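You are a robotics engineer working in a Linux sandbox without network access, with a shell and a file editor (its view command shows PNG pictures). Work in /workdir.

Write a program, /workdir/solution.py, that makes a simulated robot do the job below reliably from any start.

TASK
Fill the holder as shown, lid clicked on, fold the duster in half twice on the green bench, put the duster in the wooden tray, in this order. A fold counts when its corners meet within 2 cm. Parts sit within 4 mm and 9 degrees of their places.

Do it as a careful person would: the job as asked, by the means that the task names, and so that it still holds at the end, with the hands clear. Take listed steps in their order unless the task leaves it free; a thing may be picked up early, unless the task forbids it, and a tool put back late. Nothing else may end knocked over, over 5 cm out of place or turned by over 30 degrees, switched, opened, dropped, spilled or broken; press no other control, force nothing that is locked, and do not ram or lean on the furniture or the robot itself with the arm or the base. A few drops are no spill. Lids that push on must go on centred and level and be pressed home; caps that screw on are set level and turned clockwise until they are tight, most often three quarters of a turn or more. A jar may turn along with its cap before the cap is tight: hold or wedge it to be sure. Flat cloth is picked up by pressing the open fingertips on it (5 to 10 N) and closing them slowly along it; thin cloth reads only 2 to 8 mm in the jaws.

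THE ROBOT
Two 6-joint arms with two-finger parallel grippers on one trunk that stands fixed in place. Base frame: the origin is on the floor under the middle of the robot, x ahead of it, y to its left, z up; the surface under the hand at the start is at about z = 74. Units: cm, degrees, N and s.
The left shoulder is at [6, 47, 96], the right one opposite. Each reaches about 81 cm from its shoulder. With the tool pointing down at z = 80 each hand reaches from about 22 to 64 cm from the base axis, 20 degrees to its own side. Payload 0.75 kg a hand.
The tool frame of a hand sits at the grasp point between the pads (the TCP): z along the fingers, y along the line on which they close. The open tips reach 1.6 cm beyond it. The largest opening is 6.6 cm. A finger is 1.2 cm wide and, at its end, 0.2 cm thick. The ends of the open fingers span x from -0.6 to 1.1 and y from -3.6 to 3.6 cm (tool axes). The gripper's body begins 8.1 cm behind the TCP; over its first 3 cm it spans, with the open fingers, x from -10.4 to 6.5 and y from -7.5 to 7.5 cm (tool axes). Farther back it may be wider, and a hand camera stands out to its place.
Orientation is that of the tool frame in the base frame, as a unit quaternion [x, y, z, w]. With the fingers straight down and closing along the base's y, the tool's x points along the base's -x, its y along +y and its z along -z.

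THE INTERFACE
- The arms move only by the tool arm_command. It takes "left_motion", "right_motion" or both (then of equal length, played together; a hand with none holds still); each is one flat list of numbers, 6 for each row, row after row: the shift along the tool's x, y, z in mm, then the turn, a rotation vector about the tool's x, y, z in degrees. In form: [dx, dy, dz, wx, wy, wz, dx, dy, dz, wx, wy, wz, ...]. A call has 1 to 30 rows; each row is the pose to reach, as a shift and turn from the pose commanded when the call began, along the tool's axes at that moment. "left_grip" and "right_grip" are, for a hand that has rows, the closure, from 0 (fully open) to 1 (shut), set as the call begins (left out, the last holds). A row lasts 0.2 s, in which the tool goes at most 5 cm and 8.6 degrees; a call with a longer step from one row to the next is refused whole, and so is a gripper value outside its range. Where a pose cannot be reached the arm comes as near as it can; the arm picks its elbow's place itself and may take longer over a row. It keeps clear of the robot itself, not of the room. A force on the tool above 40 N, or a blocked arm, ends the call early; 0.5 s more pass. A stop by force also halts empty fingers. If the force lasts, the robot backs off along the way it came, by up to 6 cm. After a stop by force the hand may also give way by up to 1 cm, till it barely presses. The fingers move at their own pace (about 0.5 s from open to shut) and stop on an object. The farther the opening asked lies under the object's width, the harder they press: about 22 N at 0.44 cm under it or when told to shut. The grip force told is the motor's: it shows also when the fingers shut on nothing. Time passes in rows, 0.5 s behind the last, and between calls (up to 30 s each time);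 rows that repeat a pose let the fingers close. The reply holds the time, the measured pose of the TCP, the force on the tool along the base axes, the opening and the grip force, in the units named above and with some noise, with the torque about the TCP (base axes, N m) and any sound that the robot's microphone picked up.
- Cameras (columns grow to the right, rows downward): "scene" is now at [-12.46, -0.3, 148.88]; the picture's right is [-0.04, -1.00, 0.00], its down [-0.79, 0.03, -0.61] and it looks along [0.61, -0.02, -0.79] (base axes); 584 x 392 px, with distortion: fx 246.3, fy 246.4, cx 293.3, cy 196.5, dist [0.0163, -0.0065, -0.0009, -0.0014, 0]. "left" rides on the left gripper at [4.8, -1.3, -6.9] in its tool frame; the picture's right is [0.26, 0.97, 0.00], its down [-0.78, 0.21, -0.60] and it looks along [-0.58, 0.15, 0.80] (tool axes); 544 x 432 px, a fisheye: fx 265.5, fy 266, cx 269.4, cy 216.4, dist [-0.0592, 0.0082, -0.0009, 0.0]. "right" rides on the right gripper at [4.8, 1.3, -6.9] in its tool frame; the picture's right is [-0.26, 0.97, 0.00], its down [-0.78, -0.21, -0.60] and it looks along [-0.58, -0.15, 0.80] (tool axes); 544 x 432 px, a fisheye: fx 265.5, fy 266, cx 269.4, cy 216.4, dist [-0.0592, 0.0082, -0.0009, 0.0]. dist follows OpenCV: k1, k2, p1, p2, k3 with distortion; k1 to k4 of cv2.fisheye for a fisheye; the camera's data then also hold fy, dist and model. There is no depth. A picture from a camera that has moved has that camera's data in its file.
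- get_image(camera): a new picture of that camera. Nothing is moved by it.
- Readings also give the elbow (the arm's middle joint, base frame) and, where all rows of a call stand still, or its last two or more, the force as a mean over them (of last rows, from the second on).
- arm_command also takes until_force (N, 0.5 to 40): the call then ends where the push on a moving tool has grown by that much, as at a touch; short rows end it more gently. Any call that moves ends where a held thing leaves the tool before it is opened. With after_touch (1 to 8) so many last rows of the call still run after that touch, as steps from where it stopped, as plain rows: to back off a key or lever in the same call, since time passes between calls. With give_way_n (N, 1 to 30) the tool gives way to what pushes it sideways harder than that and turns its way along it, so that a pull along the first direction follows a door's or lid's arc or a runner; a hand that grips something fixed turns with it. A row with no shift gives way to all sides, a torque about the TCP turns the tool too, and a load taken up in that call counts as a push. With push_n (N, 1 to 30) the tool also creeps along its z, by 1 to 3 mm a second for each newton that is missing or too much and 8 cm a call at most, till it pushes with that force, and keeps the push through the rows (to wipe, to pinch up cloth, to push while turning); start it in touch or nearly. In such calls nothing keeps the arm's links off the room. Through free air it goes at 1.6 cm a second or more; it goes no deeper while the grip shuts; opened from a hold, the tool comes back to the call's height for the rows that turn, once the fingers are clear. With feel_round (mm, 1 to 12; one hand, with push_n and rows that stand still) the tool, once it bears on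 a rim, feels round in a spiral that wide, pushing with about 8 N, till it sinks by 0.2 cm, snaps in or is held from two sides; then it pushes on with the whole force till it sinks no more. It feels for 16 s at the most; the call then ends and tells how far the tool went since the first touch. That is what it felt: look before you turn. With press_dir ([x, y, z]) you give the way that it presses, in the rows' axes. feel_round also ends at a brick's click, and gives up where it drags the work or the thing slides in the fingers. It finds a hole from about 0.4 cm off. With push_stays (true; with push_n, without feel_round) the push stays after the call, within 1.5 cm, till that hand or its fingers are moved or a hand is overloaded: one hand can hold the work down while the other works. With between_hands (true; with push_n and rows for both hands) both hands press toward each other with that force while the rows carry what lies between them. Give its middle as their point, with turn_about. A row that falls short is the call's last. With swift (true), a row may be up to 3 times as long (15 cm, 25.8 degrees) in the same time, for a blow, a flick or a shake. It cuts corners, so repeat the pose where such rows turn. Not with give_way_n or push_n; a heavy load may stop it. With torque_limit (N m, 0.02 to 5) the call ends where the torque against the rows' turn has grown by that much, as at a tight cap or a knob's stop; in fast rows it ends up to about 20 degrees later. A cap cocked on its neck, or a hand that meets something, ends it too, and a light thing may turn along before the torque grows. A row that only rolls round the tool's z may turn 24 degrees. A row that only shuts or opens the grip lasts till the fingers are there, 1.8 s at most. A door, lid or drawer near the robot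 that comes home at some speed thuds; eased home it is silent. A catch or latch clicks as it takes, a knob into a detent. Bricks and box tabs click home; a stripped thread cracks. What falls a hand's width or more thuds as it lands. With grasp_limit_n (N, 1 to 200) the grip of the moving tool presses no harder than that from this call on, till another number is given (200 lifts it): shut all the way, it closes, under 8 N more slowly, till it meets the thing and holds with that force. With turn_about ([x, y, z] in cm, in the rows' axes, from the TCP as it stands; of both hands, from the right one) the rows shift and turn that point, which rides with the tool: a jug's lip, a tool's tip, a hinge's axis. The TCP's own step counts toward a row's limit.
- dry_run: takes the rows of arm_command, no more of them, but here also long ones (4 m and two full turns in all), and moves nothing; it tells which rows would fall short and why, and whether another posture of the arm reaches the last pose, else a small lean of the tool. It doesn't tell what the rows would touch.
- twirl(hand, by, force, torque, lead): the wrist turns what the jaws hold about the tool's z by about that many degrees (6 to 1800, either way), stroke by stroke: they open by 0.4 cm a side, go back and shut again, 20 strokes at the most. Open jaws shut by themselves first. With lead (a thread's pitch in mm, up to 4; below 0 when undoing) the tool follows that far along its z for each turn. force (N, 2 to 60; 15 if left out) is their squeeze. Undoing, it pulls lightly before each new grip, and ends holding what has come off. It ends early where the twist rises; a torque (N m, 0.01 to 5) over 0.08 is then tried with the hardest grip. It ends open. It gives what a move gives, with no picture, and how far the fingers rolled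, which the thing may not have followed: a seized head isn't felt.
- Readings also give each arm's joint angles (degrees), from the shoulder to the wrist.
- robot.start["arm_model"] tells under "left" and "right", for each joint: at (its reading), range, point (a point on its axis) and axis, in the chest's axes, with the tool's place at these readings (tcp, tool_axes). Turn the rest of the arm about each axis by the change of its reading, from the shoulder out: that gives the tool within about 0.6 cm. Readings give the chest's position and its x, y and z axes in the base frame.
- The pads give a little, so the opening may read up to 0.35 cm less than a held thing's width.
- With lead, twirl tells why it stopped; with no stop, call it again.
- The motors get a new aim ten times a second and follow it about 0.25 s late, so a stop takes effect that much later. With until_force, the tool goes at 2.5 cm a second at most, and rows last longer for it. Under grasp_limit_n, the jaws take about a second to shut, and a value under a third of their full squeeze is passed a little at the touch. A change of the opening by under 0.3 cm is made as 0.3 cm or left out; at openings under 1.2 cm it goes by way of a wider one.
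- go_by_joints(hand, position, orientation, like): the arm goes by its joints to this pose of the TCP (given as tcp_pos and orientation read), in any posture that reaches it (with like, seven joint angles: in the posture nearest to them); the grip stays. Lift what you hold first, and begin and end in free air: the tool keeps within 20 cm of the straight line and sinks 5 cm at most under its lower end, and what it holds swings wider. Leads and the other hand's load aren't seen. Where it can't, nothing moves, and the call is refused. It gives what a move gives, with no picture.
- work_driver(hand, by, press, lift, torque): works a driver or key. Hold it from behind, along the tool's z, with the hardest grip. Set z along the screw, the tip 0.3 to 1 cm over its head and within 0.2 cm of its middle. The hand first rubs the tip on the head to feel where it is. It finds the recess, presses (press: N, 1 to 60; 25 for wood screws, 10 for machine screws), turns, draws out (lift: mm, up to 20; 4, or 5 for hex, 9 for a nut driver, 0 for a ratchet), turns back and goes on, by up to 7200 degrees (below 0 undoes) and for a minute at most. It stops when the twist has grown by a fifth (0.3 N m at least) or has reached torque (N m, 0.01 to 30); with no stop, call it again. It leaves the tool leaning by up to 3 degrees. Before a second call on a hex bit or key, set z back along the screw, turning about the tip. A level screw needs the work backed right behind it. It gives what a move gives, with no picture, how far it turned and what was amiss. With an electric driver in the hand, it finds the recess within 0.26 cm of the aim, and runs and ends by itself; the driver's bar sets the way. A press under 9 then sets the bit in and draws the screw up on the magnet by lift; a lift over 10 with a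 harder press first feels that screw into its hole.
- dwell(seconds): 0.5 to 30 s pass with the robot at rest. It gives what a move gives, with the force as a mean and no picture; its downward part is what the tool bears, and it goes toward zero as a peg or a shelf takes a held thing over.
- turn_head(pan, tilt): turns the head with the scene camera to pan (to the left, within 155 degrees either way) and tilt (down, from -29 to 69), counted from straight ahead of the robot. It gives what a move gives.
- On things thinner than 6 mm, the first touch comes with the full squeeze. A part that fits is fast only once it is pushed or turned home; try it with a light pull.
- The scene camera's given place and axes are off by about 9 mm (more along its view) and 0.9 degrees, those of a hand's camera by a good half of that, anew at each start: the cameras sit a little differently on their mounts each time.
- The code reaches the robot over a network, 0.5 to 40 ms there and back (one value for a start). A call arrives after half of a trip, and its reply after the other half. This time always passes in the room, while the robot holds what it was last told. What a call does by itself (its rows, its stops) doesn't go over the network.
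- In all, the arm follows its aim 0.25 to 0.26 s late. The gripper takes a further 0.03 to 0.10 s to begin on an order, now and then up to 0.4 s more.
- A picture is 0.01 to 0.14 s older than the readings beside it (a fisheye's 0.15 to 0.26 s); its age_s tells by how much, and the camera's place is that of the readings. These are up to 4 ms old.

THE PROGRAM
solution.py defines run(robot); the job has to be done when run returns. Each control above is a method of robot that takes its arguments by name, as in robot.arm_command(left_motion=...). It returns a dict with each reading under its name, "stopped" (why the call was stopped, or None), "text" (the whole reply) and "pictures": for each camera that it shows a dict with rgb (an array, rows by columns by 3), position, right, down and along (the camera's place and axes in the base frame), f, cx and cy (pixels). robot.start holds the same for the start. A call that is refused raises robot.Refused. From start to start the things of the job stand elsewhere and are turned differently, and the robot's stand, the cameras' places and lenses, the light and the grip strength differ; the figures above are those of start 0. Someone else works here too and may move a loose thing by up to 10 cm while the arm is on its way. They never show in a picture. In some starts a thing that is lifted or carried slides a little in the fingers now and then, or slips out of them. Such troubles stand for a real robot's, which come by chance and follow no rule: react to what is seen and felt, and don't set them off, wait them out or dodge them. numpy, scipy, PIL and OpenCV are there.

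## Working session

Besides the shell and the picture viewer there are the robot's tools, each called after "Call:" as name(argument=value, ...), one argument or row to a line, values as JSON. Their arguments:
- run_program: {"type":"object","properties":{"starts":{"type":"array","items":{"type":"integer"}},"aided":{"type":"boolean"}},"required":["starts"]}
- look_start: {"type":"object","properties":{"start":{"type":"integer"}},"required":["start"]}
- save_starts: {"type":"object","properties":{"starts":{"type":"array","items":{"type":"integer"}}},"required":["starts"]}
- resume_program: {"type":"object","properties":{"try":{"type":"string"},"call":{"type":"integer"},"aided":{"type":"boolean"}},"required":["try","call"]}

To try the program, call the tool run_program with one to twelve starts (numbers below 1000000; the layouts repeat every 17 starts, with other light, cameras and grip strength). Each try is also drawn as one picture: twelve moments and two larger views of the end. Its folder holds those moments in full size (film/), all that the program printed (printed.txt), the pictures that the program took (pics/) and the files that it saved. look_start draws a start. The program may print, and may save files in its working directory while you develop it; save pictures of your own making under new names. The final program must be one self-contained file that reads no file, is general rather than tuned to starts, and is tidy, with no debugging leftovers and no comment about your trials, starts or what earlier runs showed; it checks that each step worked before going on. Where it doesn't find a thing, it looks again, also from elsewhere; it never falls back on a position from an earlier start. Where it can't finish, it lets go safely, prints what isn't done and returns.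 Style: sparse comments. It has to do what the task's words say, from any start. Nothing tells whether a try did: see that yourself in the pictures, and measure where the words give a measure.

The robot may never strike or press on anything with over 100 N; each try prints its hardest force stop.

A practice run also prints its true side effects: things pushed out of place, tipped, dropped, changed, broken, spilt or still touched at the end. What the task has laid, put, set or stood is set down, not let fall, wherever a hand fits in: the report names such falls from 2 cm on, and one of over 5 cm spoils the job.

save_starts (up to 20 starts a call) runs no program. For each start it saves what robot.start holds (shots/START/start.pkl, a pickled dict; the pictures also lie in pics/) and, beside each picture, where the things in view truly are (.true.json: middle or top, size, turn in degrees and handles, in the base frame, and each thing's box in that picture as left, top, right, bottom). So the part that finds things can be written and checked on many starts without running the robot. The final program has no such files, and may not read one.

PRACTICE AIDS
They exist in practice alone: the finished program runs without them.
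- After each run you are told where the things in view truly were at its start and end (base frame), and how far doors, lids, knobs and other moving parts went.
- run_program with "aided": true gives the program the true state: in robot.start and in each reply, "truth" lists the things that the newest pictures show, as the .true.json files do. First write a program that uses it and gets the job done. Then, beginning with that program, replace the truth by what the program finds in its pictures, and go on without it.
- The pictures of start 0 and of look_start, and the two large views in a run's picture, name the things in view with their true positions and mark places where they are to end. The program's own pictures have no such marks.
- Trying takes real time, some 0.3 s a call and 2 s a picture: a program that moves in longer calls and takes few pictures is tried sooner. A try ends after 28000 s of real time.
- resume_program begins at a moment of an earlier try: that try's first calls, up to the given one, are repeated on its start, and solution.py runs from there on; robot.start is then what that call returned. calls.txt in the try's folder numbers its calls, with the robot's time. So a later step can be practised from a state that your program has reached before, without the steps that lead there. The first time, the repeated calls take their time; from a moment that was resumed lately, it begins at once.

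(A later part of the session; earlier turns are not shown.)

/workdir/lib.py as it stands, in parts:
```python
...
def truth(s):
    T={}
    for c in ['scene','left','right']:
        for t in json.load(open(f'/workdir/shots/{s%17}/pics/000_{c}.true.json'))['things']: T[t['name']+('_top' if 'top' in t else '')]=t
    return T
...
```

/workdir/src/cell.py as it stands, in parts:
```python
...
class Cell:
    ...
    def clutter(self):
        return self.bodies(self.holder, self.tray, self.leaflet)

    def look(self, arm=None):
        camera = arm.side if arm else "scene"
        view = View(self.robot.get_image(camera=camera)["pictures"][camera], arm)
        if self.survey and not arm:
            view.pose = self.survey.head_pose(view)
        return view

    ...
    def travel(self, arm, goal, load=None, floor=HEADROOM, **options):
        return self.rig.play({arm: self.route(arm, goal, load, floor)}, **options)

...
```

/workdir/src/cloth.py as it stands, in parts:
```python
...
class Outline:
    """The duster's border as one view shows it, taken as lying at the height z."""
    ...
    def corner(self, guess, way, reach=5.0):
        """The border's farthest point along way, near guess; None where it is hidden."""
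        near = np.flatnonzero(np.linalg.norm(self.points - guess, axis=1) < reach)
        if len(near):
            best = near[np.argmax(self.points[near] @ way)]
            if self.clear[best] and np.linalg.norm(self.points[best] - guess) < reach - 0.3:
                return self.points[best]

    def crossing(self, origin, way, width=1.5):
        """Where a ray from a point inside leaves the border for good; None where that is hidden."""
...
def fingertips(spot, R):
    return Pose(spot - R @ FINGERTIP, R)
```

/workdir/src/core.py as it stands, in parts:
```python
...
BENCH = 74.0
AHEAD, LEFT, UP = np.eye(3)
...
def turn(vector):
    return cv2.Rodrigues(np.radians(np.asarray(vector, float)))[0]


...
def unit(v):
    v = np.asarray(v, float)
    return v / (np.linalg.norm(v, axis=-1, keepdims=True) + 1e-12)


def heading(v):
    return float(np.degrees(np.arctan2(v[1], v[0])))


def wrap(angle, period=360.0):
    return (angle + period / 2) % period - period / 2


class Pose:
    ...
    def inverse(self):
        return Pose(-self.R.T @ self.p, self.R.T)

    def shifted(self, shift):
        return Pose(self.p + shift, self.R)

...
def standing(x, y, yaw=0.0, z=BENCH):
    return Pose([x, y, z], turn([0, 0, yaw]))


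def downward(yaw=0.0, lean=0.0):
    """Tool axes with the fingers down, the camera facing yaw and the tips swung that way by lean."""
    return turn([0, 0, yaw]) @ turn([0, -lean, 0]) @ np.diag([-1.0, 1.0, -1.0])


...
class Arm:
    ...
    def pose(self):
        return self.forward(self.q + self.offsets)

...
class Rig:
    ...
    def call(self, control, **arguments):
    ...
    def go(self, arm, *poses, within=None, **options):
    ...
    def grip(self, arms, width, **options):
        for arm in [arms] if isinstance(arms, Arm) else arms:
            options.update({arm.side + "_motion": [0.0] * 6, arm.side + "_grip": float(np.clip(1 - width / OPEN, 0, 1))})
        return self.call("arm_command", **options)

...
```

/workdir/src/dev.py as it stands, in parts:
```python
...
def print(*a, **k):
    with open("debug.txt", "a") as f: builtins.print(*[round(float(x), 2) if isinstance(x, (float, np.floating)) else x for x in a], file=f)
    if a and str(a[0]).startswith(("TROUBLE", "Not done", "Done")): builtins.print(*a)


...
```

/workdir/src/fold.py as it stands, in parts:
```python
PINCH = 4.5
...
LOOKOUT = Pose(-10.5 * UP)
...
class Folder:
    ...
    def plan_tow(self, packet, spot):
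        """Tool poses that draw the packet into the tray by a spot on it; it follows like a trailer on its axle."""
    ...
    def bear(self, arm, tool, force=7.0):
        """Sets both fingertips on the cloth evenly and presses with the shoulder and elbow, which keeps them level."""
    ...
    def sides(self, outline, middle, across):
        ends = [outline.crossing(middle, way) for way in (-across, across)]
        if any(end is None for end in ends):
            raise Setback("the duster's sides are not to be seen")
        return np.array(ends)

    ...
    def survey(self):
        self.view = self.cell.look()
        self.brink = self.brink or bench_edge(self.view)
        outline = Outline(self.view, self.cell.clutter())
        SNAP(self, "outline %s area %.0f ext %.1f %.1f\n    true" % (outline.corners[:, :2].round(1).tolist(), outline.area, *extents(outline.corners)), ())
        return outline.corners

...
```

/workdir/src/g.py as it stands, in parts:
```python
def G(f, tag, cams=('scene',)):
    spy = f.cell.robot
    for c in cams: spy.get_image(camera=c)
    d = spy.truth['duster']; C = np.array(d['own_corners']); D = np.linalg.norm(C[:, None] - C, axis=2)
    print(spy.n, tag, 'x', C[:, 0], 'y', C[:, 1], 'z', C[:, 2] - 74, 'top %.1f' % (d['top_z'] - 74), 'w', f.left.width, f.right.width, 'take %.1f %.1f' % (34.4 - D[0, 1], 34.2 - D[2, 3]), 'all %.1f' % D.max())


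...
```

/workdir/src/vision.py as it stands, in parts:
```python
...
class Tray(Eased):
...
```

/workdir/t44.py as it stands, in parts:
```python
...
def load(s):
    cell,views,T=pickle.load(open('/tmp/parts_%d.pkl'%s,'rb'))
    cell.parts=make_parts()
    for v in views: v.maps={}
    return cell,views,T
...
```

```bash
cd /workdir && cat src/t_c.py | head -80; cat mx.sh; sed -n 1,20p src/g.py; cat show.py last.sh; tail -3 runs/055_start39/calls.txt; cat runs/055_start39/printed.txt | tail -3
```

```text
class Lab:
    def __init__(self, robot):
        self.spy = Spy(robot); self.cell = load_state(self.spy); self.rig = self.cell.rig; self.L, self.R = self.rig.arms

    def snap(self, tag, cams=('scene',)):
        for c in cams: self.spy.get_image(camera=c)
        d = self.spy.truth['duster']; C = np.array(d['own_corners'])
        print(self.spy.n, tag, str(C.tolist()).replace(', 74.1]', ']'), d['top_z'], d['lies_open'], 'w', self.L.width, self.R.width)
        return C

    def outline(self):
        o = Outline(self.cell.look(), self.cell.parts); print(self.spy.n, 'outline', o.corners[:, :2].round(1).tolist(), o.area); self.snap('true', ())
        return o

    def reach(self, arm, spots, yaw):
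        for lean in (0, 10, 20, 30, 40, 50):
            for s in (1, -1):
                R = downward(yaw, s * lean)
                if all(arm.posture(fingertips(p, R), easy=True) is not None for p in spots): return R
        raise Trouble("no reach")

    def bear(self, arm, spot, R, force):
        rig = self.rig
        g = fingertips(np.array([spot[0], spot[1], BENCH]), R)
        rig.go(arm, g.shifted(1.2 * UP), within=0.2)
        goal, trim, extra = g.shifted(0.2 * UP), np.zeros(6), 1.0
        for i in range(6):
            q = arm.posture(goal, arm.q)
            pose, axes, pts = arm.chain(q)
            lever = np.cross(axes, pose.p - pts) @ -UP
            load = lever * force / STIFFNESS + DEAD_BAND * np.clip(lever / 8, -1, 1)
            lifted = arm.posture(goal.shifted(0.3 * UP), q) - DEAD_BAND * np.clip(lever / 8, -1, 1)
            rig.aim(arm, [lifted + trim] * (2 if i else 0) + [q + load * extra * s + trim for s in (0.5, 0.8, 1, 1, 1)])
            tilt = np.degrees(np.arcsin(arm.pose.R[2, 1] - R[2, 1]))
            print('   bear', arm.pose.p - g.p, 'tilt', tilt, 'F', arm.force, 'trim', trim[3:5])
            if arm.force[2] > 0.6 * force and arm.force[2] < 1.6 * force and abs(tilt) < 0.2: break
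            goal = goal.at_height(arm.pose.p[2])
            if arm.force[2] < 0.6 * force: extra += 0.2
            if arm.force[2] > 1.6 * force: extra -= 0.2
            gain = np.cross(axes, R[:, 1])[:, 2] * (0, 0, 0, 1, 1, 0)
            trim -= 0.8 * tilt * gain / (gain @ gain)
        return g

    def pinch(self, grips, opening=4.5, force=7, tag='', limit=30):
        rig = self.rig
        for arm, spot, R in grips:
            g = fingertips(np.array([spot[0], spot[1], BENCH]), R)
            rig.grip(arm, opening)
            self.cell.travel(arm, g.shifted(3 * UP), floor=0 if arm.pose.p[2] < 82 else 84)
            self.bear(arm, spot, R, force)
        arms = [g[0] for g in grips]
        self.snap('borne', [a.side for a in arms])
        rig.call('arm_command', grasp_limit_n=limit, **{a.side + '_motion': [0.] * 6 for a in arms}, **{a.side + '_grip': 1.0 for a in arms})
        for arm in arms: print(' shut', arm.pose(FINGERTIP), arm.force, arm.width, 'tilt', np.degrees(np.arcsin(arm.pose.R[2, 1])))
        self.snap('pinched' + tag, [a.side for a in arms])
        return all(arm.width > 0.1 for arm in arms)

    def move(self, goals, step=1.5, **o):
        """goals: {arm: [poses]}"""
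        paths = {a: [] for a in goals}; last = {a: a.pose for a in goals}
        for i in range(len(next(iter(goals.values())))):
            n = max(len(line(last[a], goals[a][i], step)) for a in goals)
            for a in goals:
                paths[a] += [last[a].toward(goals[a][i], (k + 1) / n) for k in range(n)]; last[a] = goals[a][i]
        return self.rig.play({a: a.joint_path(p) for a, p in paths.items()}, **o)


def run(robot):
    lab = Lab(robot)
    try:
        exp(lab, lab.L, lab.R, lab.rig)
    except Trouble as e:
        print("TROUBLE", e)
    finally:
        lab.spy.save()

cd /workdir/src; cat core.py vision.py survey.py cell.py fill.py cloth.py fold.py main.py dev.py t_c.py g.py $1.py | sed "s/^STATE = ''/STATE = '$2'/" > ../solution.py; cd ..; python -c "import solution"

def G(f, tag, cams=('scene',)):
    spy = f.cell.robot
    for c in cams: spy.get_image(camera=c)
    d = spy.truth['duster']; C = np.array(d['own_corners']); D = np.linalg.norm(C[:, None] - C, axis=2)
    print(spy.n, tag, 'x', C[:, 0], 'y', C[:, 1], 'z', C[:, 2] - 74, 'top %.1f' % (d['top_z'] - 74), 'w', f.left.width, f.right.width, 'take %.1f %.1f' % (34.4 - D[0, 1], 34.2 - D[2, 3]), 'all %.1f' % D.max())


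class Lay:
    def __init__(self, lab, f, y=-5):
        self.lab, self.f, self.y = lab, f, y
        L, R = lab.L, lab.R
        tips = [a.pose(FINGERTIP) for a in (L, R)]
        cr = crease_between(*tips).at_height(np.mean(tips, 0)[2]); self.hands = {a: cr.inverse() @ a.pose for a in (L, R)}
        self.E = lab.cell.holder.pose.p[0] - 31

    def log(self, tag, cam='scene'):
        lab = self.lab; lab.spy.get_image(camera=cam)
        d = lab.spy.truth['duster']; C = np.array(d['own_corners']); D = np.linalg.norm(C[:, None] - C, axis=2)
        print(lab.spy.n, tag, 'c3', C[3], 'x', (C - C[3])[:3, 0], 'y', (C - C[3])[:3, 1], 'z', (C - C[3])[:3, 2], 'all %.1f' % D.max(), 'w', lab.L.width, lab.R.width, 'top %.1f' % (d['top_z'] - 74))
import sys,pickle,cv2,numpy as np
# show.py rundir cols scale n1 n2 ...  (call numbers of get_image; ranges a-b; optional camera filter cam=left)
d=sys.argv[1];cols=int(sys.argv[2]);sc=float(sys.argv[3]);L=pickle.load(open(d+'/log.pkl','rb'))['log']
ns=[];cam=None
for a in sys.argv[4:]:
    if a.startswith('cam='): cam=a[4:].split(',')
    elif '-' in a: x,y=a.split('-');ns+=range(int(x),min(int(y),len(L))+1)
    else: ns.append(int(a))
o=[]
for n in ns:
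    for c,p in L[n-1][2].get('pictures',{}).items():
        if cam and c not in cam: continue
        im=p['rgb'][:,:,::-1]
        if c=='scene': im=cv2.resize(im[80:296,130:402],None,fx=2,fy=2,interpolation=2)
        im=cv2.resize(im,None,fx=sc,fy=sc,interpolation=3 if sc<1 else 2);cv2.putText(im,f'{n} {c}',(3,14),0,.5,(255,255,0),1);o.append(im)
while len(o)%cols:o.append(o[0]*0)
cv2.imwrite('pics/a.png',np.vstack([np.hstack(o[i:i+cols]) for i in range(0,len(o),cols)]))
cd /workdir; d=$(ls -d runs/* | tail -1); cut -c1-${W:-200} $d/debug.txt; [ -n "$1" ] && python show.py $d "$@"; true
68 167.0 s get_image
69 169.7 s arm_command
70 169.7 s get_image
```

```bash
cd /workdir && cp runs/054_start12/f2.pkl states/d12.pkl; for s in 35 36 37 38 42; do cp runs/055_start$s/f2.pkl states/d$s.pkl; done
cat > src/e25.py <<'E'

DEPTH, WIDE, YAW = 2.4, 6.6, 0

def squeeze(lab, f):
    cell, rig, arm = lab.cell, lab.rig, lab.R
    corners = f.survey()
    way = unit((-1, 1, 0)); yaw = heading(way) - 180 + YAW
    R = downward(yaw, 0)
    rig.grip(arm, WIDE)
    cell.travel(arm, fingertips(corners[0] - DEPTH * way, R) @ LOOKOUT, floor=82)
    o = Outline(cell.look(arm), cell.clutter())
    c = o.corner(corners[0], way)
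    ends = f.sides(o, c - DEPTH * way, np.cross(UP, way))
    print('corner', corners[0], c, ends, np.linalg.norm(ends[1] - ends[0]))
    tool = fingertips(ends.mean(0), R)
    rig.go(arm, tool.shifted(3 * UP))
    f.bear(arm, tool)
    G(f, 'borne', ('right',))
    rig.grip(arm, 0, grasp_limit_n=30)
    G(f, 'shut', ('right',))
    return tool, way

def exp(lab, L, R, rig):
    f = Folder(lab.cell); f.side = 34.3
    tool, way = squeeze(lab, f)
    rig.go(R, tool.shifted(2 * UP), step=1)
    G(f, 'up2', ('right',))
    rig.go(R, tool.shifted(10 * UP - 2 * way), step=1.5)
    G(f, 'up10', ('right', 'scene'))
    rig.go(R, tool.shifted(26 * UP - 8 * way), step=1.5)
    G(f, 'up26', ('right', 'scene'))
E
sh mx.sh e25 d12
```

```text
(no output)
```

Call:
resume_program(
  try="054_start12",
  call=97,
  aided=true,
)

```text
start 12: the program ran to its end; ended at 261 s after 21 calls; force stops 0; side effects: duster is still touched; picture: runs/056_start12/film.png
truly, at the start (base frame, cm): polish tin middle [27.4, 36.7, 76.1], turned -134.0 degrees; lemon oil bottle middle [26.7, 26.8, 78.7], turned 75.0 degrees; round wax brush middle [38.6, 44.1, 79.6], turned 120.0 degrees; pale filler stick middle [32.4, 51.0, 77.1], turned -79.0 degrees; dark filler stick middle [37.2, 35.7, 77.1], turned 15.0 degrees; red lid middle [31.7, 19.6, 74.6], turned 16.0 degrees; duster middle [40.2, -0.9, 74.0], its own corners [[23.2, 17.5, 74.1], [22.2, -16.9, 74.1], [56.4, -18.5, 74.1], [57.2, 15.8, 74.1]], 100% lying open; green bench top [60.0, -3.0, 74.0], turned -90.0 degrees; wooden tray top [51.3, -44.4, 74.5], turned -96.0 degrees
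truly, at the end (base frame, cm): polish tin middle [27.4, 36.7, 76.1], turned -134.0 degrees; lemon oil bottle middle [26.7, 26.8, 78.7], turned 75.0 degrees; round wax brush middle [38.6, 44.1, 79.6], turned 120.0 degrees; pale filler stick middle [32.4, 51.0, 77.1], turned -79.0 degrees; dark filler stick middle [37.2, 35.7, 77.1], turned 15.0 degrees; red lid middle [31.7, 19.6, 74.6], turned 16.0 degrees; duster middle [37.8, -7.0, 92.7], its own corners [[34.1, -3.9, 100.0], [33.7, -3.9, 102.3], [32.8, -3.4, 100.9], [34.4, -4.2, 99.8]], 13% lying open; green bench top [60.0, -3.0, 74.0], turned -90.0 degrees; wooden tray top [51.3, -44.4, 74.5], turned -96.0 degrees
```

```bash
cd /workdir && sh last.sh 4 0.7 1-40
```

```text
1 outline [[27.2, 2.0], [27.8, -14.0], [46.2, -14.0], [45.2, 2.8]] area 327 ext 18.3 16.4
    true [[29.6,3.0],[27.6,2.4,74.2],[27.5,3.0],[28.9,1.8]] top 78.4 w 3.29 3.27 pairs 1.4 all 2.1
corner [27.25  2.   74.  ] [27.62  2.38 74.  ] [[31.73  3.08 74.  ]
 [26.95 -1.7  74.  ]] 6.76
   bear 1 [-0.03 -0.15  0.41] tilt -0.19 F [-0.55  0.21  8.19]
11 borne x [29.5 27.5 27.4 28.8] y [2.7 2.3 2.9 1.7] z [0.  0.2 0.1 0.1] top 4.4 w 3.29 6.59 take 32.4 32.4 all 2.1
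13 shut x [28.3 28.  26.9 28.6] y [1.6 1.8 2.  1.3] z [0.  2.3 0.7 0. ] top 4.6 w 3.29 0.43 take 32.1 32.2 all 2.4
15 up2 x [28.4 28.1 27.  28.8] y [1.7 1.9 2.3 1.4] z [1.2 3.9 2.  1.2] top 4.6 w 3.29 0.43 take 31.7 32.0 all 2.8
18 up10 x [29.8 29.4 28.3 30.1] y [ 0.3  0.4  0.8 -0.1] z [ 9.4 12.  10.2  9.3] top 12.7 w 3.29 0.41 take 31.8 32.0 all 2.8
21 up26 x [34.1 33.7 32.8 34.4] y [-3.9 -3.9 -3.4 -4.2] z [26.  28.3 26.9 25.8] top 28.9 w 3.29 0.41 take 32.1 32.1 all 2.6
```

View /workdir/pics/a.png

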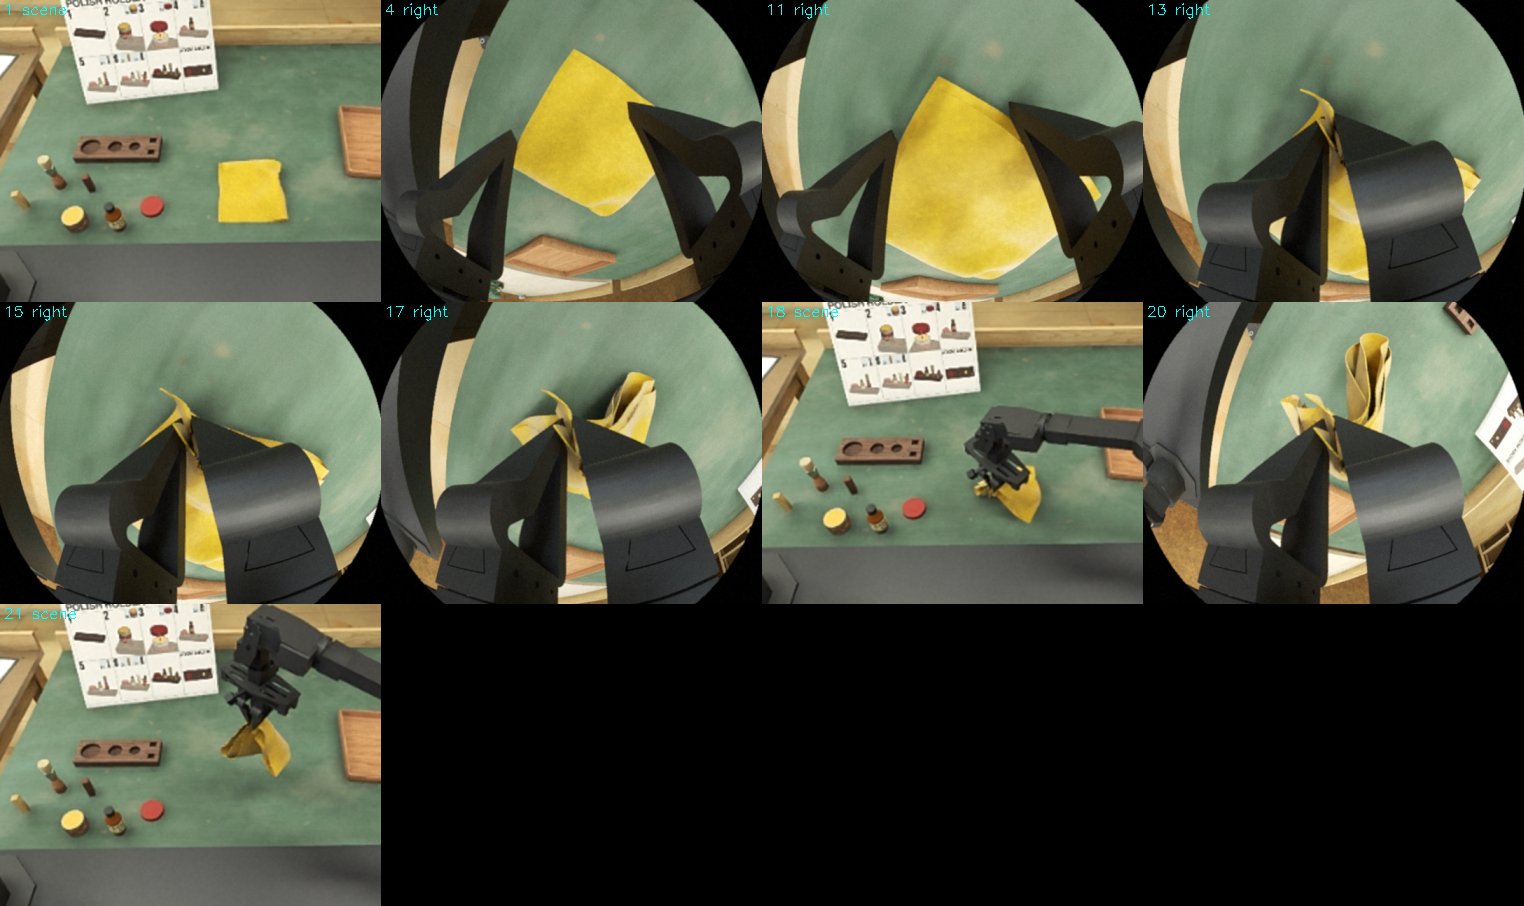

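```bash
cd /workdir && cat > src/e26.py <<'E'

def lay(lab, f, yaw, far=10.0, back=10.0, high=24.0):
    cell, rig, arm = lab.cell, lab.rig, lab.R
    c = cell.tray.pose.p + Tray.floor * UP
    d = min((heading(cell.tray.pose.R[:, 0]) + 45 + 90 * k for k in range(4)), key=lambda a: abs(wrap(a - yaw - 180)))
    way = turn([0, 0, d]) @ AHEAD
    R = downward(d - 180, 0)
    at = lambda s, z: fingertips(c + s * way + z * UP, R)
    rig.go(arm, at(-back + 4, high + 3), step=2.5)
    G(f, 'over', ('right', 'scene'))
    rig.go(arm, at(-back, high), step=1.5)
    for t in (0.3, 0.6, 0.8, 1.0):
        rig.go(arm, at(-back + (far + back) * t, 0.6 + (high - 0.6) * (1 - t ** 1.3)), step=1.5)
        G(f, 'lay %.1f' % t, ('scene',))
    rig.grip(arm, 5.0)
    G(f, 'open', ('right',))
    rig.go(arm, arm.pose.shifted(12 * UP))
    G(f, 'clear', ('right', 'scene'))
    print(lab.spy.truth['duster']['lies_open'])

def exp(lab, L, R, rig):
    f = Folder(lab.cell); f.side = 34.3
    rig.call("turn_head", pan=-25, tilt=48)
    lay(lab, f, -45)
E
sh mx.sh e26 d12
```

```text
(no output)
```

Call:
resume_program(
  try="056_start12",
  call=118,
  aided=true,
)

```text
start 12: the program ran to its end; ended at 282 s after 18 calls; force stops 0; side effects: none; picture: runs/057_start12/film.png
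truly, at the start (base frame, cm): polish tin middle [27.4, 36.7, 76.1], turned -134.0 degrees; lemon oil bottle middle [26.7, 26.8, 78.7], turned 75.0 degrees; round wax brush middle [38.6, 44.1, 79.6], turned 120.0 degrees; pale filler stick middle [32.4, 51.0, 77.1], turned -79.0 degrees; dark filler stick middle [37.2, 35.7, 77.1], turned 15.0 degrees; red lid middle [31.7, 19.6, 74.6], turned 16.0 degrees; duster middle [40.2, -0.9, 74.0], its own corners [[23.2, 17.5, 74.1], [22.2, -16.9, 74.1], [56.4, -18.5, 74.1], [57.2, 15.8, 74.1]], 100% lying open; green bench top [60.0, -3.0, 74.0], turned -90.0 degrees; wooden tray top [51.3, -44.4, 74.5], turned -96.0 degrees
truly, at the end (base frame, cm): polish tin middle [27.4, 36.7, 76.1], turned -134.0 degrees; lemon oil bottle middle [26.7, 26.8, 78.7], turned 75.0 degrees; round wax brush middle [38.6, 44.1, 79.6], turned 120.0 degrees; pale filler stick middle [32.4, 51.0, 77.1], turned -79.0 degrees; dark filler stick middle [37.2, 35.7, 77.1], turned 15.0 degrees; red lid middle [31.7, 19.6, 74.6], turned 16.0 degrees; duster middle [51.0, -43.8, 76.0], its own corners [[44.7, -36.2, 74.7], [43.8, -35.3, 76.6], [43.1, -35.3, 75.5], [44.9, -37.2, 74.9]], 22% lying open; green bench top [60.0, -3.0, 74.0], turned -90.0 degrees; wooden tray top [51.3, -44.4, 74.5], turned -96.0 degrees; wooden tray middle [51.3, -44.4, 75.5], turned -96.0 degrees
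```

```bash
cd /workdir && sh last.sh 5 0.55 1-40
```

```text
4 over x [54.1 53.7 52.9 54.3] y [-48.2 -48.3 -47.6 -48.5] z [27.2 29.5 28.3 27. ] top 30.0 w 3.29 0.41 take 32.1 32.1 all 2.6
7 lay 0.3 x [53.1 52.7 51.9 53.4] y [-46.6 -46.6 -45.9 -46.9] z [19.6 21.9 20.7 19.4] top 22.5 w 3.29 0.41 take 32.1 32.0 all 2.6
9 lay 0.6 x [49.5 49.1 48.3 49.8] y [-42.1 -42.1 -41.4 -42.5] z [12.7 15.  13.7 12.5] top 15.6 w 3.29 0.41 take 32.1 32.0 all 2.6
11 lay 0.8 x [47.1 46.7 45.9 47.4] y [-39.1 -39.1 -38.4 -39.4] z [7.1 9.4 8.2 6.9] top 10.0 w 3.29 0.41 take 32.1 32.0 all 2.6
13 lay 1.0 x [44.7 44.2 43.3 45. ] y [-36.  -35.8 -35.1 -36.4] z [0.9 3.7 1.8 0.8] top 4.9 w 3.29 0.38 take 31.5 31.8 all 3.1
15 open x [44.7 43.8 43.1 44.9] y [-36.2 -35.3 -35.3 -37.2] z [0.7 2.6 1.5 0.9] top 4.7 w 3.29 5.02 take 32.1 31.5 all 2.8
18 clear x [44.7 43.8 43.1 44.9] y [-36.2 -35.3 -35.3 -37.2] z [0.7 2.6 1.5 0.9] top 4.7 w 3.29 5.02 take 32.1 31.5 all 2.8
0.22
```

View /workdir/pics/a.png

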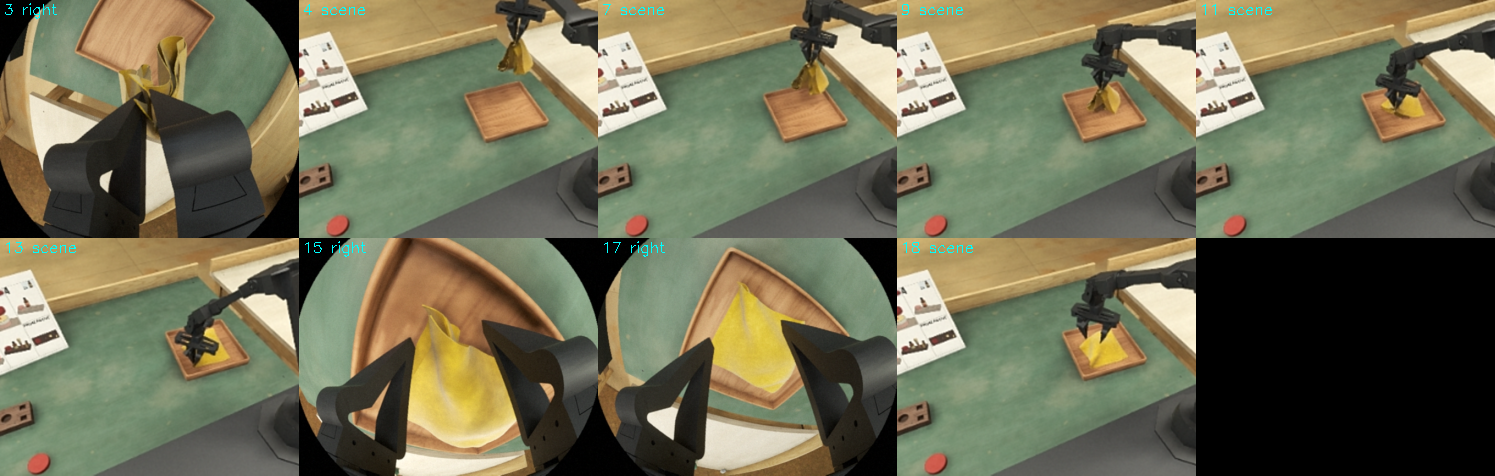

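```bash
cd /workdir && python - <<'E'
import pickle,cv2,numpy as np
o=[]
for d,n in (('054_start12',108),('055_start37',289),('055_start36',332),('055_start38',295),('055_start42',294)):
    L=pickle.load(open(f'runs/{d}/log.pkl','rb'))['log']
    ims=[(i+1,r['pictures']['right']['rgb']) for i,(k,kw,r) in enumerate(L) if k=='get_image' and kw['camera']=='right' and n-12<i<n+6]
    col=[]
    for i,im in ims[:3]:
        im=cv2.resize(im[:400,70:470,::-1].copy(),(300,300),interpolation=3); cv2.putText(im,f'{d} {i}',(3,14),0,.5,(255,255,0),1); col.append(im)
    o.append(np.vstack(col))
cv2.imwrite('pics/a.png',np.hstack(o))
E
grep -h "^corner" runs/054_start12/debug.txt runs/055_start3[678]/debug.txt runs/055_start42/debug.txt
```

```text
corner [ 46.25 -14.    74.  ] [ 41.88 -12.88  74.  ] [(92, 0)]
corner [ 49.25 -13.5   74.  ] [ 45.75 -13.38  74.  ] [(94, 0)]
corner [ 45.25 -14.5   74.  ] [ 40.88 -13.25  74.  ] [(87, 0)]
corner [ 46.25 -13.75  74.  ] [ 42.88 -13.    74.  ] [(90, 0)]
corner [ 46.   -13.75  74.  ] [ 43.12 -13.62  74.  ] [(92, 0)]
```

View /workdir/pics/a.png

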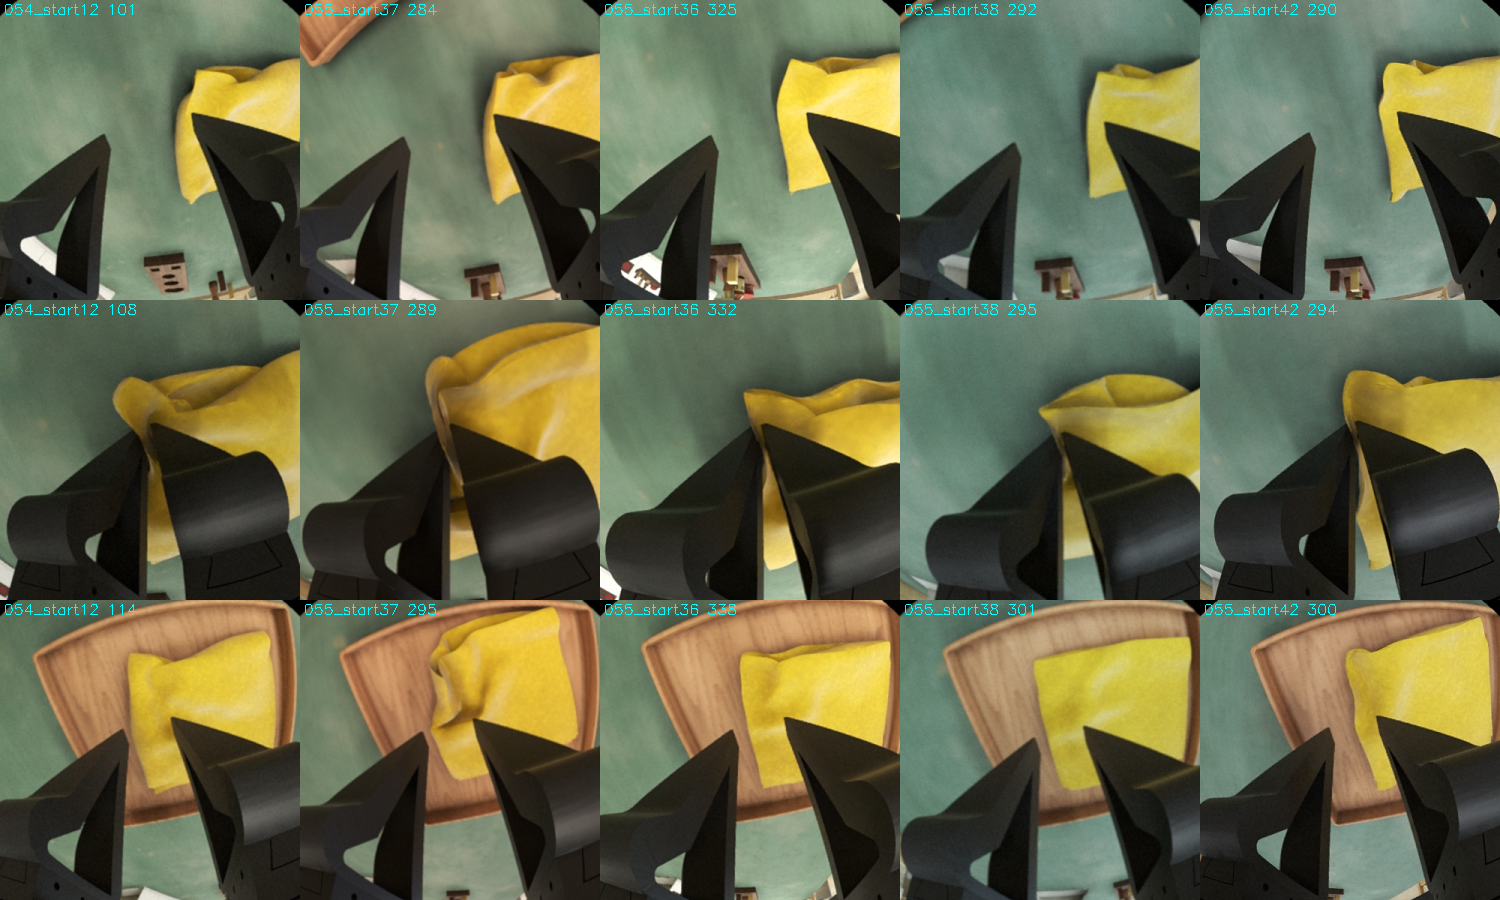

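```bash
cd /workdir && cat >> src/g.py <<'E'


def P(f, tag, cams=('scene',)):
    """corners in the packet's frame, from corner 3"""
    spy = f.cell.robot
    for c in cams: spy.get_image(camera=c)
    d = spy.truth['duster']; C = np.array(d['own_corners']); D = np.linalg.norm(C[:, None] - C, axis=2)
    yaw = heading(C.mean(0) - d['centre']) - 135
    Q = (C - C[3]) @ turn([0, 0, yaw])
    print(spy.n, tag, 'yaw %.0f' % wrap(yaw), 'x', Q[:3, 0].round(1), 'y', Q[:3, 1].round(1), 'z', Q[:3, 2].round(1), 'all %.1f' % D.max(), 'w', f.left.width, f.right.width, 'top %.1f' % (d['top_z'] - 74))


def tow(lab, f, mode, offset, wide=PINCH, lift=0.4):
    cell, rig, arm = f.cell, f.rig, f.right
    f.horn = -1
    corners = f.survey()
    packet = standing(corners[:2, 0].mean() + 8.6, corners[:, 1].mean())
    way = np.array([1., -1, 0]); corner = corners[2]
    rig.grip(arm, wide)
    cell.travel(arm, fingertips(corner + (-2, 2, 0), downward(90)) @ LOOKOUT, floor=82)
    view = cell.look(arm)
    o = Outline(view, cell.clutter(), BENCH + 1.0)
    seen = o.corner(corner, way)
    if mode == 'mid':
        spot = o.crossing(packet.p + offset[1] * LEFT, AHEAD) + offset[0] * AHEAD
    else:
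        spot = seen + offset
    yaw = 45 if mode == 'diag' else 90
    tool = fingertips(spot + lift * UP, downward(yaw))
    print('packet', packet.p, 'seen', seen, 'spot', spot)
    P(f, 'before', ())
    rig.go(arm, tool.shifted(5 * UP), tool, step=1.2, within=0.15)
    P(f, 'down', ('right',))
    rig.grip(arm, 0, grasp_limit_n=30)
    P(f, 'shut', ('right',))
    local = packet.inverse()(spot)
    frames, _ = f.plan_tow(packet, local)
    held = packet.inverse() @ tool.shifted(-lift * UP)
    for a, b in ((1, 8), (8, 14), (14, 20), (20, 26)):
        rig.go(arm, *[frame @ held for frame in frames[a:b]], step=2.0)
        P(f, 'tow %s' % (arm.pose.p - BENCH * UP).round(0), ('right',))
    rig.grip(arm, 2.4)
    rig.go(arm, arm.pose.shifted(10 * UP))
    P(f, 'end', ('right',))
E
cat > src/e27.py <<'E'

def exp(lab, L, R, rig):
    f = Folder(lab.cell); f.side = 34.3
    tow(lab, f, 'mid', np.array([-1.0, -2.0, 0]), 6.0)
E
sh mx.sh e27 d38
```

```text
(no output)
```

Call:
resume_program(
  try="055_start38",
  call=288,
  aided=true,
)

```text
start 38: the program ran to its end; ended at 689 s after 20 calls; force stops 0; side effects: none; picture: runs/058_start38/film.png
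truly, at the start (base frame, cm): polish tin middle [45.1, 20.2, 76.1], turned 174.0 degrees; lemon oil bottle middle [28.3, 36.7, 78.7], turned 114.0 degrees; round wax brush middle [55.0, 48.4, 79.6], turned 48.0 degrees; pale filler stick middle [42.3, 38.7, 77.1], turned -110.0 degrees; dark filler stick middle [47.3, 27.7, 77.1], turned 65.0 degrees; red lid middle [36.2, 23.6, 74.6], turned 104.0 degrees; duster middle [43.7, -6.0, 74.0], its own corners [[26.7, 12.4, 74.1], [25.7, -22.0, 74.1], [59.9, -23.6, 74.1], [60.7, 10.7, 74.1]], 100% lying open; green bench top [65.0, -3.0, 74.0], turned -90.0 degrees; wooden tray top [55.1, -39.1, 74.5], turned -94.0 degrees
truly, at the end (base frame, cm): polish tin middle [55.0, 38.7, 77.1], turned -135.0 degrees; lemon oil bottle middle [55.1, 31.9, 79.7], turned 164.0 degrees; round wax brush middle [55.1, 26.4, 80.6], turned 99.0 degrees; pale filler stick middle [53.0, 21.6, 78.1], turned -90.0 degrees; dark filler stick middle [57.0, 21.6, 78.1], turned 90.0 degrees; red lid middle [55.0, 38.7, 78.8], turned 153.0 degrees; duster middle [53.0, -39.2, 74.9], its own corners [[45.6, -30.3, 74.6], [46.0, -30.5, 74.9], [44.6, -30.9, 74.8], [44.5, -32.0, 74.7]], 27% lying open; green bench top [65.0, -3.0, 74.0], turned -90.0 degrees; wooden tray top [55.1, -39.1, 74.5], turned -94.0 degrees; wooden tray middle [55.1, -39.1, 75.5], turned -94.0 degrees
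```

```bash
cd /workdir; sh last.sh 5 0.55 1-40 cam=right | tail -n +3
```

```text
packet [36.85 -5.62 74.  ] seen [ 43.12 -13.12  74.  ] spot [43.88 -7.62 74.  ]
4 before yaw 1 x [ 0.8  0.5 -0.2] y [1.4 1.4 1.1] z [0.  0.3 0.1] all 1.6 w 3.3 5.97 top 3.6
7 down yaw 2 x [ 0.8  0.5 -0.2] y [1.4 1.4 1.1] z [-0.1  0.2  0. ] all 1.6 w 3.3 5.97 top 3.3
9 shut yaw 2 x [ 0.8  0.6 -0.3] y [1.4 1.5 1.1] z [0.  0.3 0.1] all 1.6 w 3.3 0.16 top 3.5
11 tow [ 42. -22.   6.] yaw -49 x [ 0.7  0.7 -0.2] y [1.5 1.3 1.1] z [-0.1  0.2  0.1] all 1.7 w 3.3 0.16 top 5.5
13 tow [ 44. -33.   9.] yaw -54 x [ 0.8  1.  -0.1] y [1.5 1.4 1.1] z [-0.1  0.2  0.1] all 1.7 w 3.3 0.16 top 8.5
15 tow [ 49. -43.   9.] yaw -41 x [1.  1.3 0. ] y [1.7 1.4 1.1] z [0.  0.4 0.1] all 2.0 w 3.3 0.16 top 8.4
17 tow [ 61. -41.   3.] yaw -1 x [1.1 1.5 0.1] y [1.7 1.5 1. ] z [-0.1  0.2  0.1] all 2.1 w 3.3 0.16 top 3.0
20 end yaw -2 x [1.1 1.5 0.1] y [1.7 1.5 1.1] z [-0.1  0.2  0.1] all 2.1 w 3.3 2.36 top 2.8
```

View /workdir/pics/a.png

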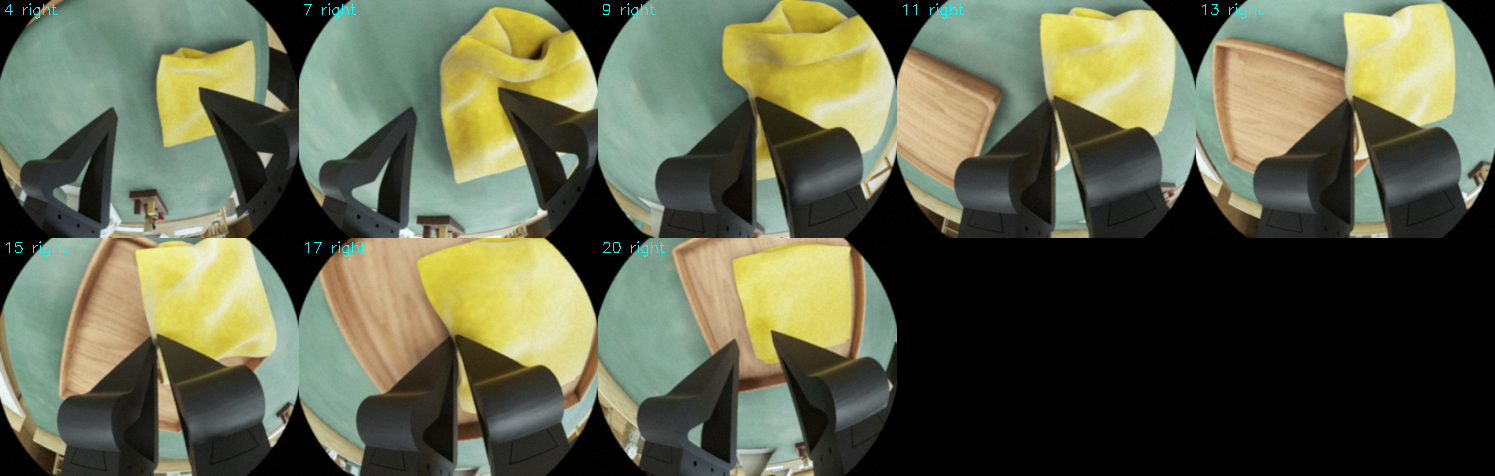

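```bash
cd /workdir && sed -i "s/np.array(\[-1.0, -2.0, 0\]), 6.0/np.array([-2.1, -2.0, 0]), 6.6, 0.3/" src/e27.py && sh mx.sh e27 d38
```

```text
(no output)
```

Call:
resume_program(
  try="055_start38",
  call=288,
  aided=true,
)

```text
start 38: the program ran to its end; ended at 692 s after 22 calls; force stops 0; side effects: none; picture: runs/059_start38/film.png
truly, at the start (base frame, cm): polish tin middle [45.1, 20.2, 76.1], turned 174.0 degrees; lemon oil bottle middle [28.3, 36.7, 78.7], turned 114.0 degrees; round wax brush middle [55.0, 48.4, 79.6], turned 48.0 degrees; pale filler stick middle [42.3, 38.7, 77.1], turned -110.0 degrees; dark filler stick middle [47.3, 27.7, 77.1], turned 65.0 degrees; red lid middle [36.2, 23.6, 74.6], turned 104.0 degrees; duster middle [43.7, -6.0, 74.0], its own corners [[26.7, 12.4, 74.1], [25.7, -22.0, 74.1], [59.9, -23.6, 74.1], [60.7, 10.7, 74.1]], 100% lying open; green bench top [65.0, -3.0, 74.0], turned -90.0 degrees; wooden tray top [55.1, -39.1, 74.5], turned -94.0 degrees
truly, at the end (base frame, cm): polish tin middle [55.0, 38.7, 77.1], turned -135.0 degrees; lemon oil bottle middle [55.1, 31.9, 79.7], turned 164.0 degrees; round wax brush middle [55.1, 26.4, 80.6], turned 99.0 degrees; pale filler stick middle [53.0, 21.6, 78.1], turned -90.0 degrees; dark filler stick middle [57.0, 21.6, 78.1], turned 90.0 degrees; red lid middle [55.0, 38.7, 78.8], turned 153.0 degrees; duster middle [55.6, -40.9, 75.0], its own corners [[46.1, -33.5, 74.6], [46.7, -34.1, 74.9], [46.0, -34.4, 74.8], [46.3, -35.1, 74.7]], 25% lying open; green bench top [65.0, -3.0, 74.0], turned -90.0 degrees; wooden tray top [55.1, -39.1, 74.5], turned -94.0 degrees; wooden tray middle [55.1, -39.1, 75.5], turned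 -94.0 degrees
```

```bash
cd /workdir; sh last.sh 4 0.5 7 9 17 20 cam=right | tail -n +3
```

```text
packet [36.85 -5.62 74.  ] seen [ 43.12 -13.12  74.  ] spot [42.9  -7.62 74.  ]
4 before yaw 1 x [ 0.8  0.5 -0.2] y [1.4 1.4 1.1] z [0.  0.3 0.1] all 1.6 w 3.3 6.57 top 3.6
9 down yaw -1 x [ 0.8  0.3 -0.2] y [1.3 1.4 1.1] z [0.  0.3 0.1] all 1.5 w 3.3 6.56 top 4.2
11 shut yaw 2 x [ 0.7  0.4 -0.3] y [1.6 1.2 1.1] z [-0.1  0.2  0.1] all 1.7 w 3.3 0.72 top 4.3
13 tow [ 41. -21.   5.] yaw -49 x [ 0.7  0.4 -0.2] y [1.7 1.1 1. ] z [0.  0.3 0.1] all 1.9 w 3.3 0.6 top 7.2
15 tow [ 43. -32.   9.] yaw -43 x [-0.1  0.3 -0.3] y [1.8 1.  0.8] z [0.  0.2 0.1] all 1.8 w 3.3 0.26 top 11.2
17 tow [ 48. -42.   9.] yaw -30 x [ 0.1  0.2 -0.3] y [2.2 1.  0.9] z [0.4 0.7 0.1] all 2.2 w 3.3 0.26 top 11.1
19 tow [ 60. -41.   3.] yaw 9 x [ 0.1  0.2 -0.4] y [1.6 1.  0.8] z [-0.1  0.2  0.1] all 1.6 w 3.3 0.28 top 5.6
22 end yaw 10 x [ 0.1  0.6 -0.2] y [1.6 0.9 0.7] z [-0.1  0.2  0.1] all 1.6 w 3.3 2.36 top 3.2
```

View /workdir/pics/a.png

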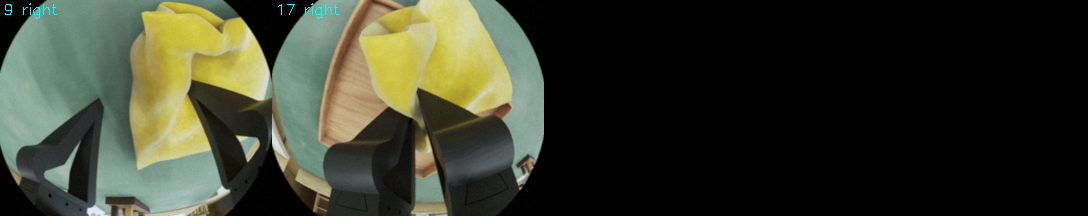

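```bash
cd /workdir && python - <<'E'
import pickle,cv2,numpy as np
o=[]
for d,n in (('055_start38',282),('055_start35',329),('055_start37',274),('055_start36',315),('055_start42',280)):
    L=pickle.load(open(f'runs/{d}/log.pkl','rb'))['log']
    ims=[(i+1,r['pictures']['left']['rgb']) for i,(k,kw,r) in enumerate(L) if k=='get_image' and kw['camera']=='left' and n-10<i<n]
    col=[]
    for i,im in ims[-2:]:
        im=cv2.resize(im[20:270,150:400,::-1].copy(),(310,310),interpolation=2); cv2.putText(im,f'{d} {i}',(3,14),0,.5,(255,255,0),1); col.append(im)
    im=[r['pictures']['scene']['rgb'] for i,(k,kw,r) in enumerate(L) if k=='get_image' and kw['camera']=='scene' and i<n][-1]
    col.append(cv2.resize(im[170:300,250:380,::-1].copy(),(310,310),interpolation=2))
    o.append(np.vstack(col))
cv2.imwrite('pics/a.png',np.hstack(o))
E
grep -h "pinched" runs/055_start3[8576]/debug.txt runs/055_start42/debug.txt | awk 'NR%2==0' | cut -c1-120
```

```text
324 pinched [[31.3,10.7],[30.5,-18.2,74.2],[30.8,-19.3],[31.4,9.6]] top 77.6 w 0.21 0.21 pairs 1.1 all 30.0
310 pinched [[32.6,11.7],[31.6,-20.0,74.2],[31.2,-20.2],[32.5,10.6]] top 76.4 w 0.18 0.18 pairs 1.1 all 31.9
269 pinched [[28.3,12.5],[28.3,-18.4,74.2],[28.5,-18.7],[28.6,11.7]] top 76.5 w 0.68 0.19 pairs 0.9 all 31.2
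277 pinched [[28.4,10.2,74.2],[28.6,-20.3,74.2],[28.8,-20.9],[28.7,9.5]] top 77.7 w 0.31 0.18 pairs 0.8 all 31.1
275 pinched [[29.8,10.9],[27.8,-19.5,74.2],[27.6,-20.0],[29.8,10.2]] top 76.6 w 0.23 0.18 pairs 0.7 all 31.0
```

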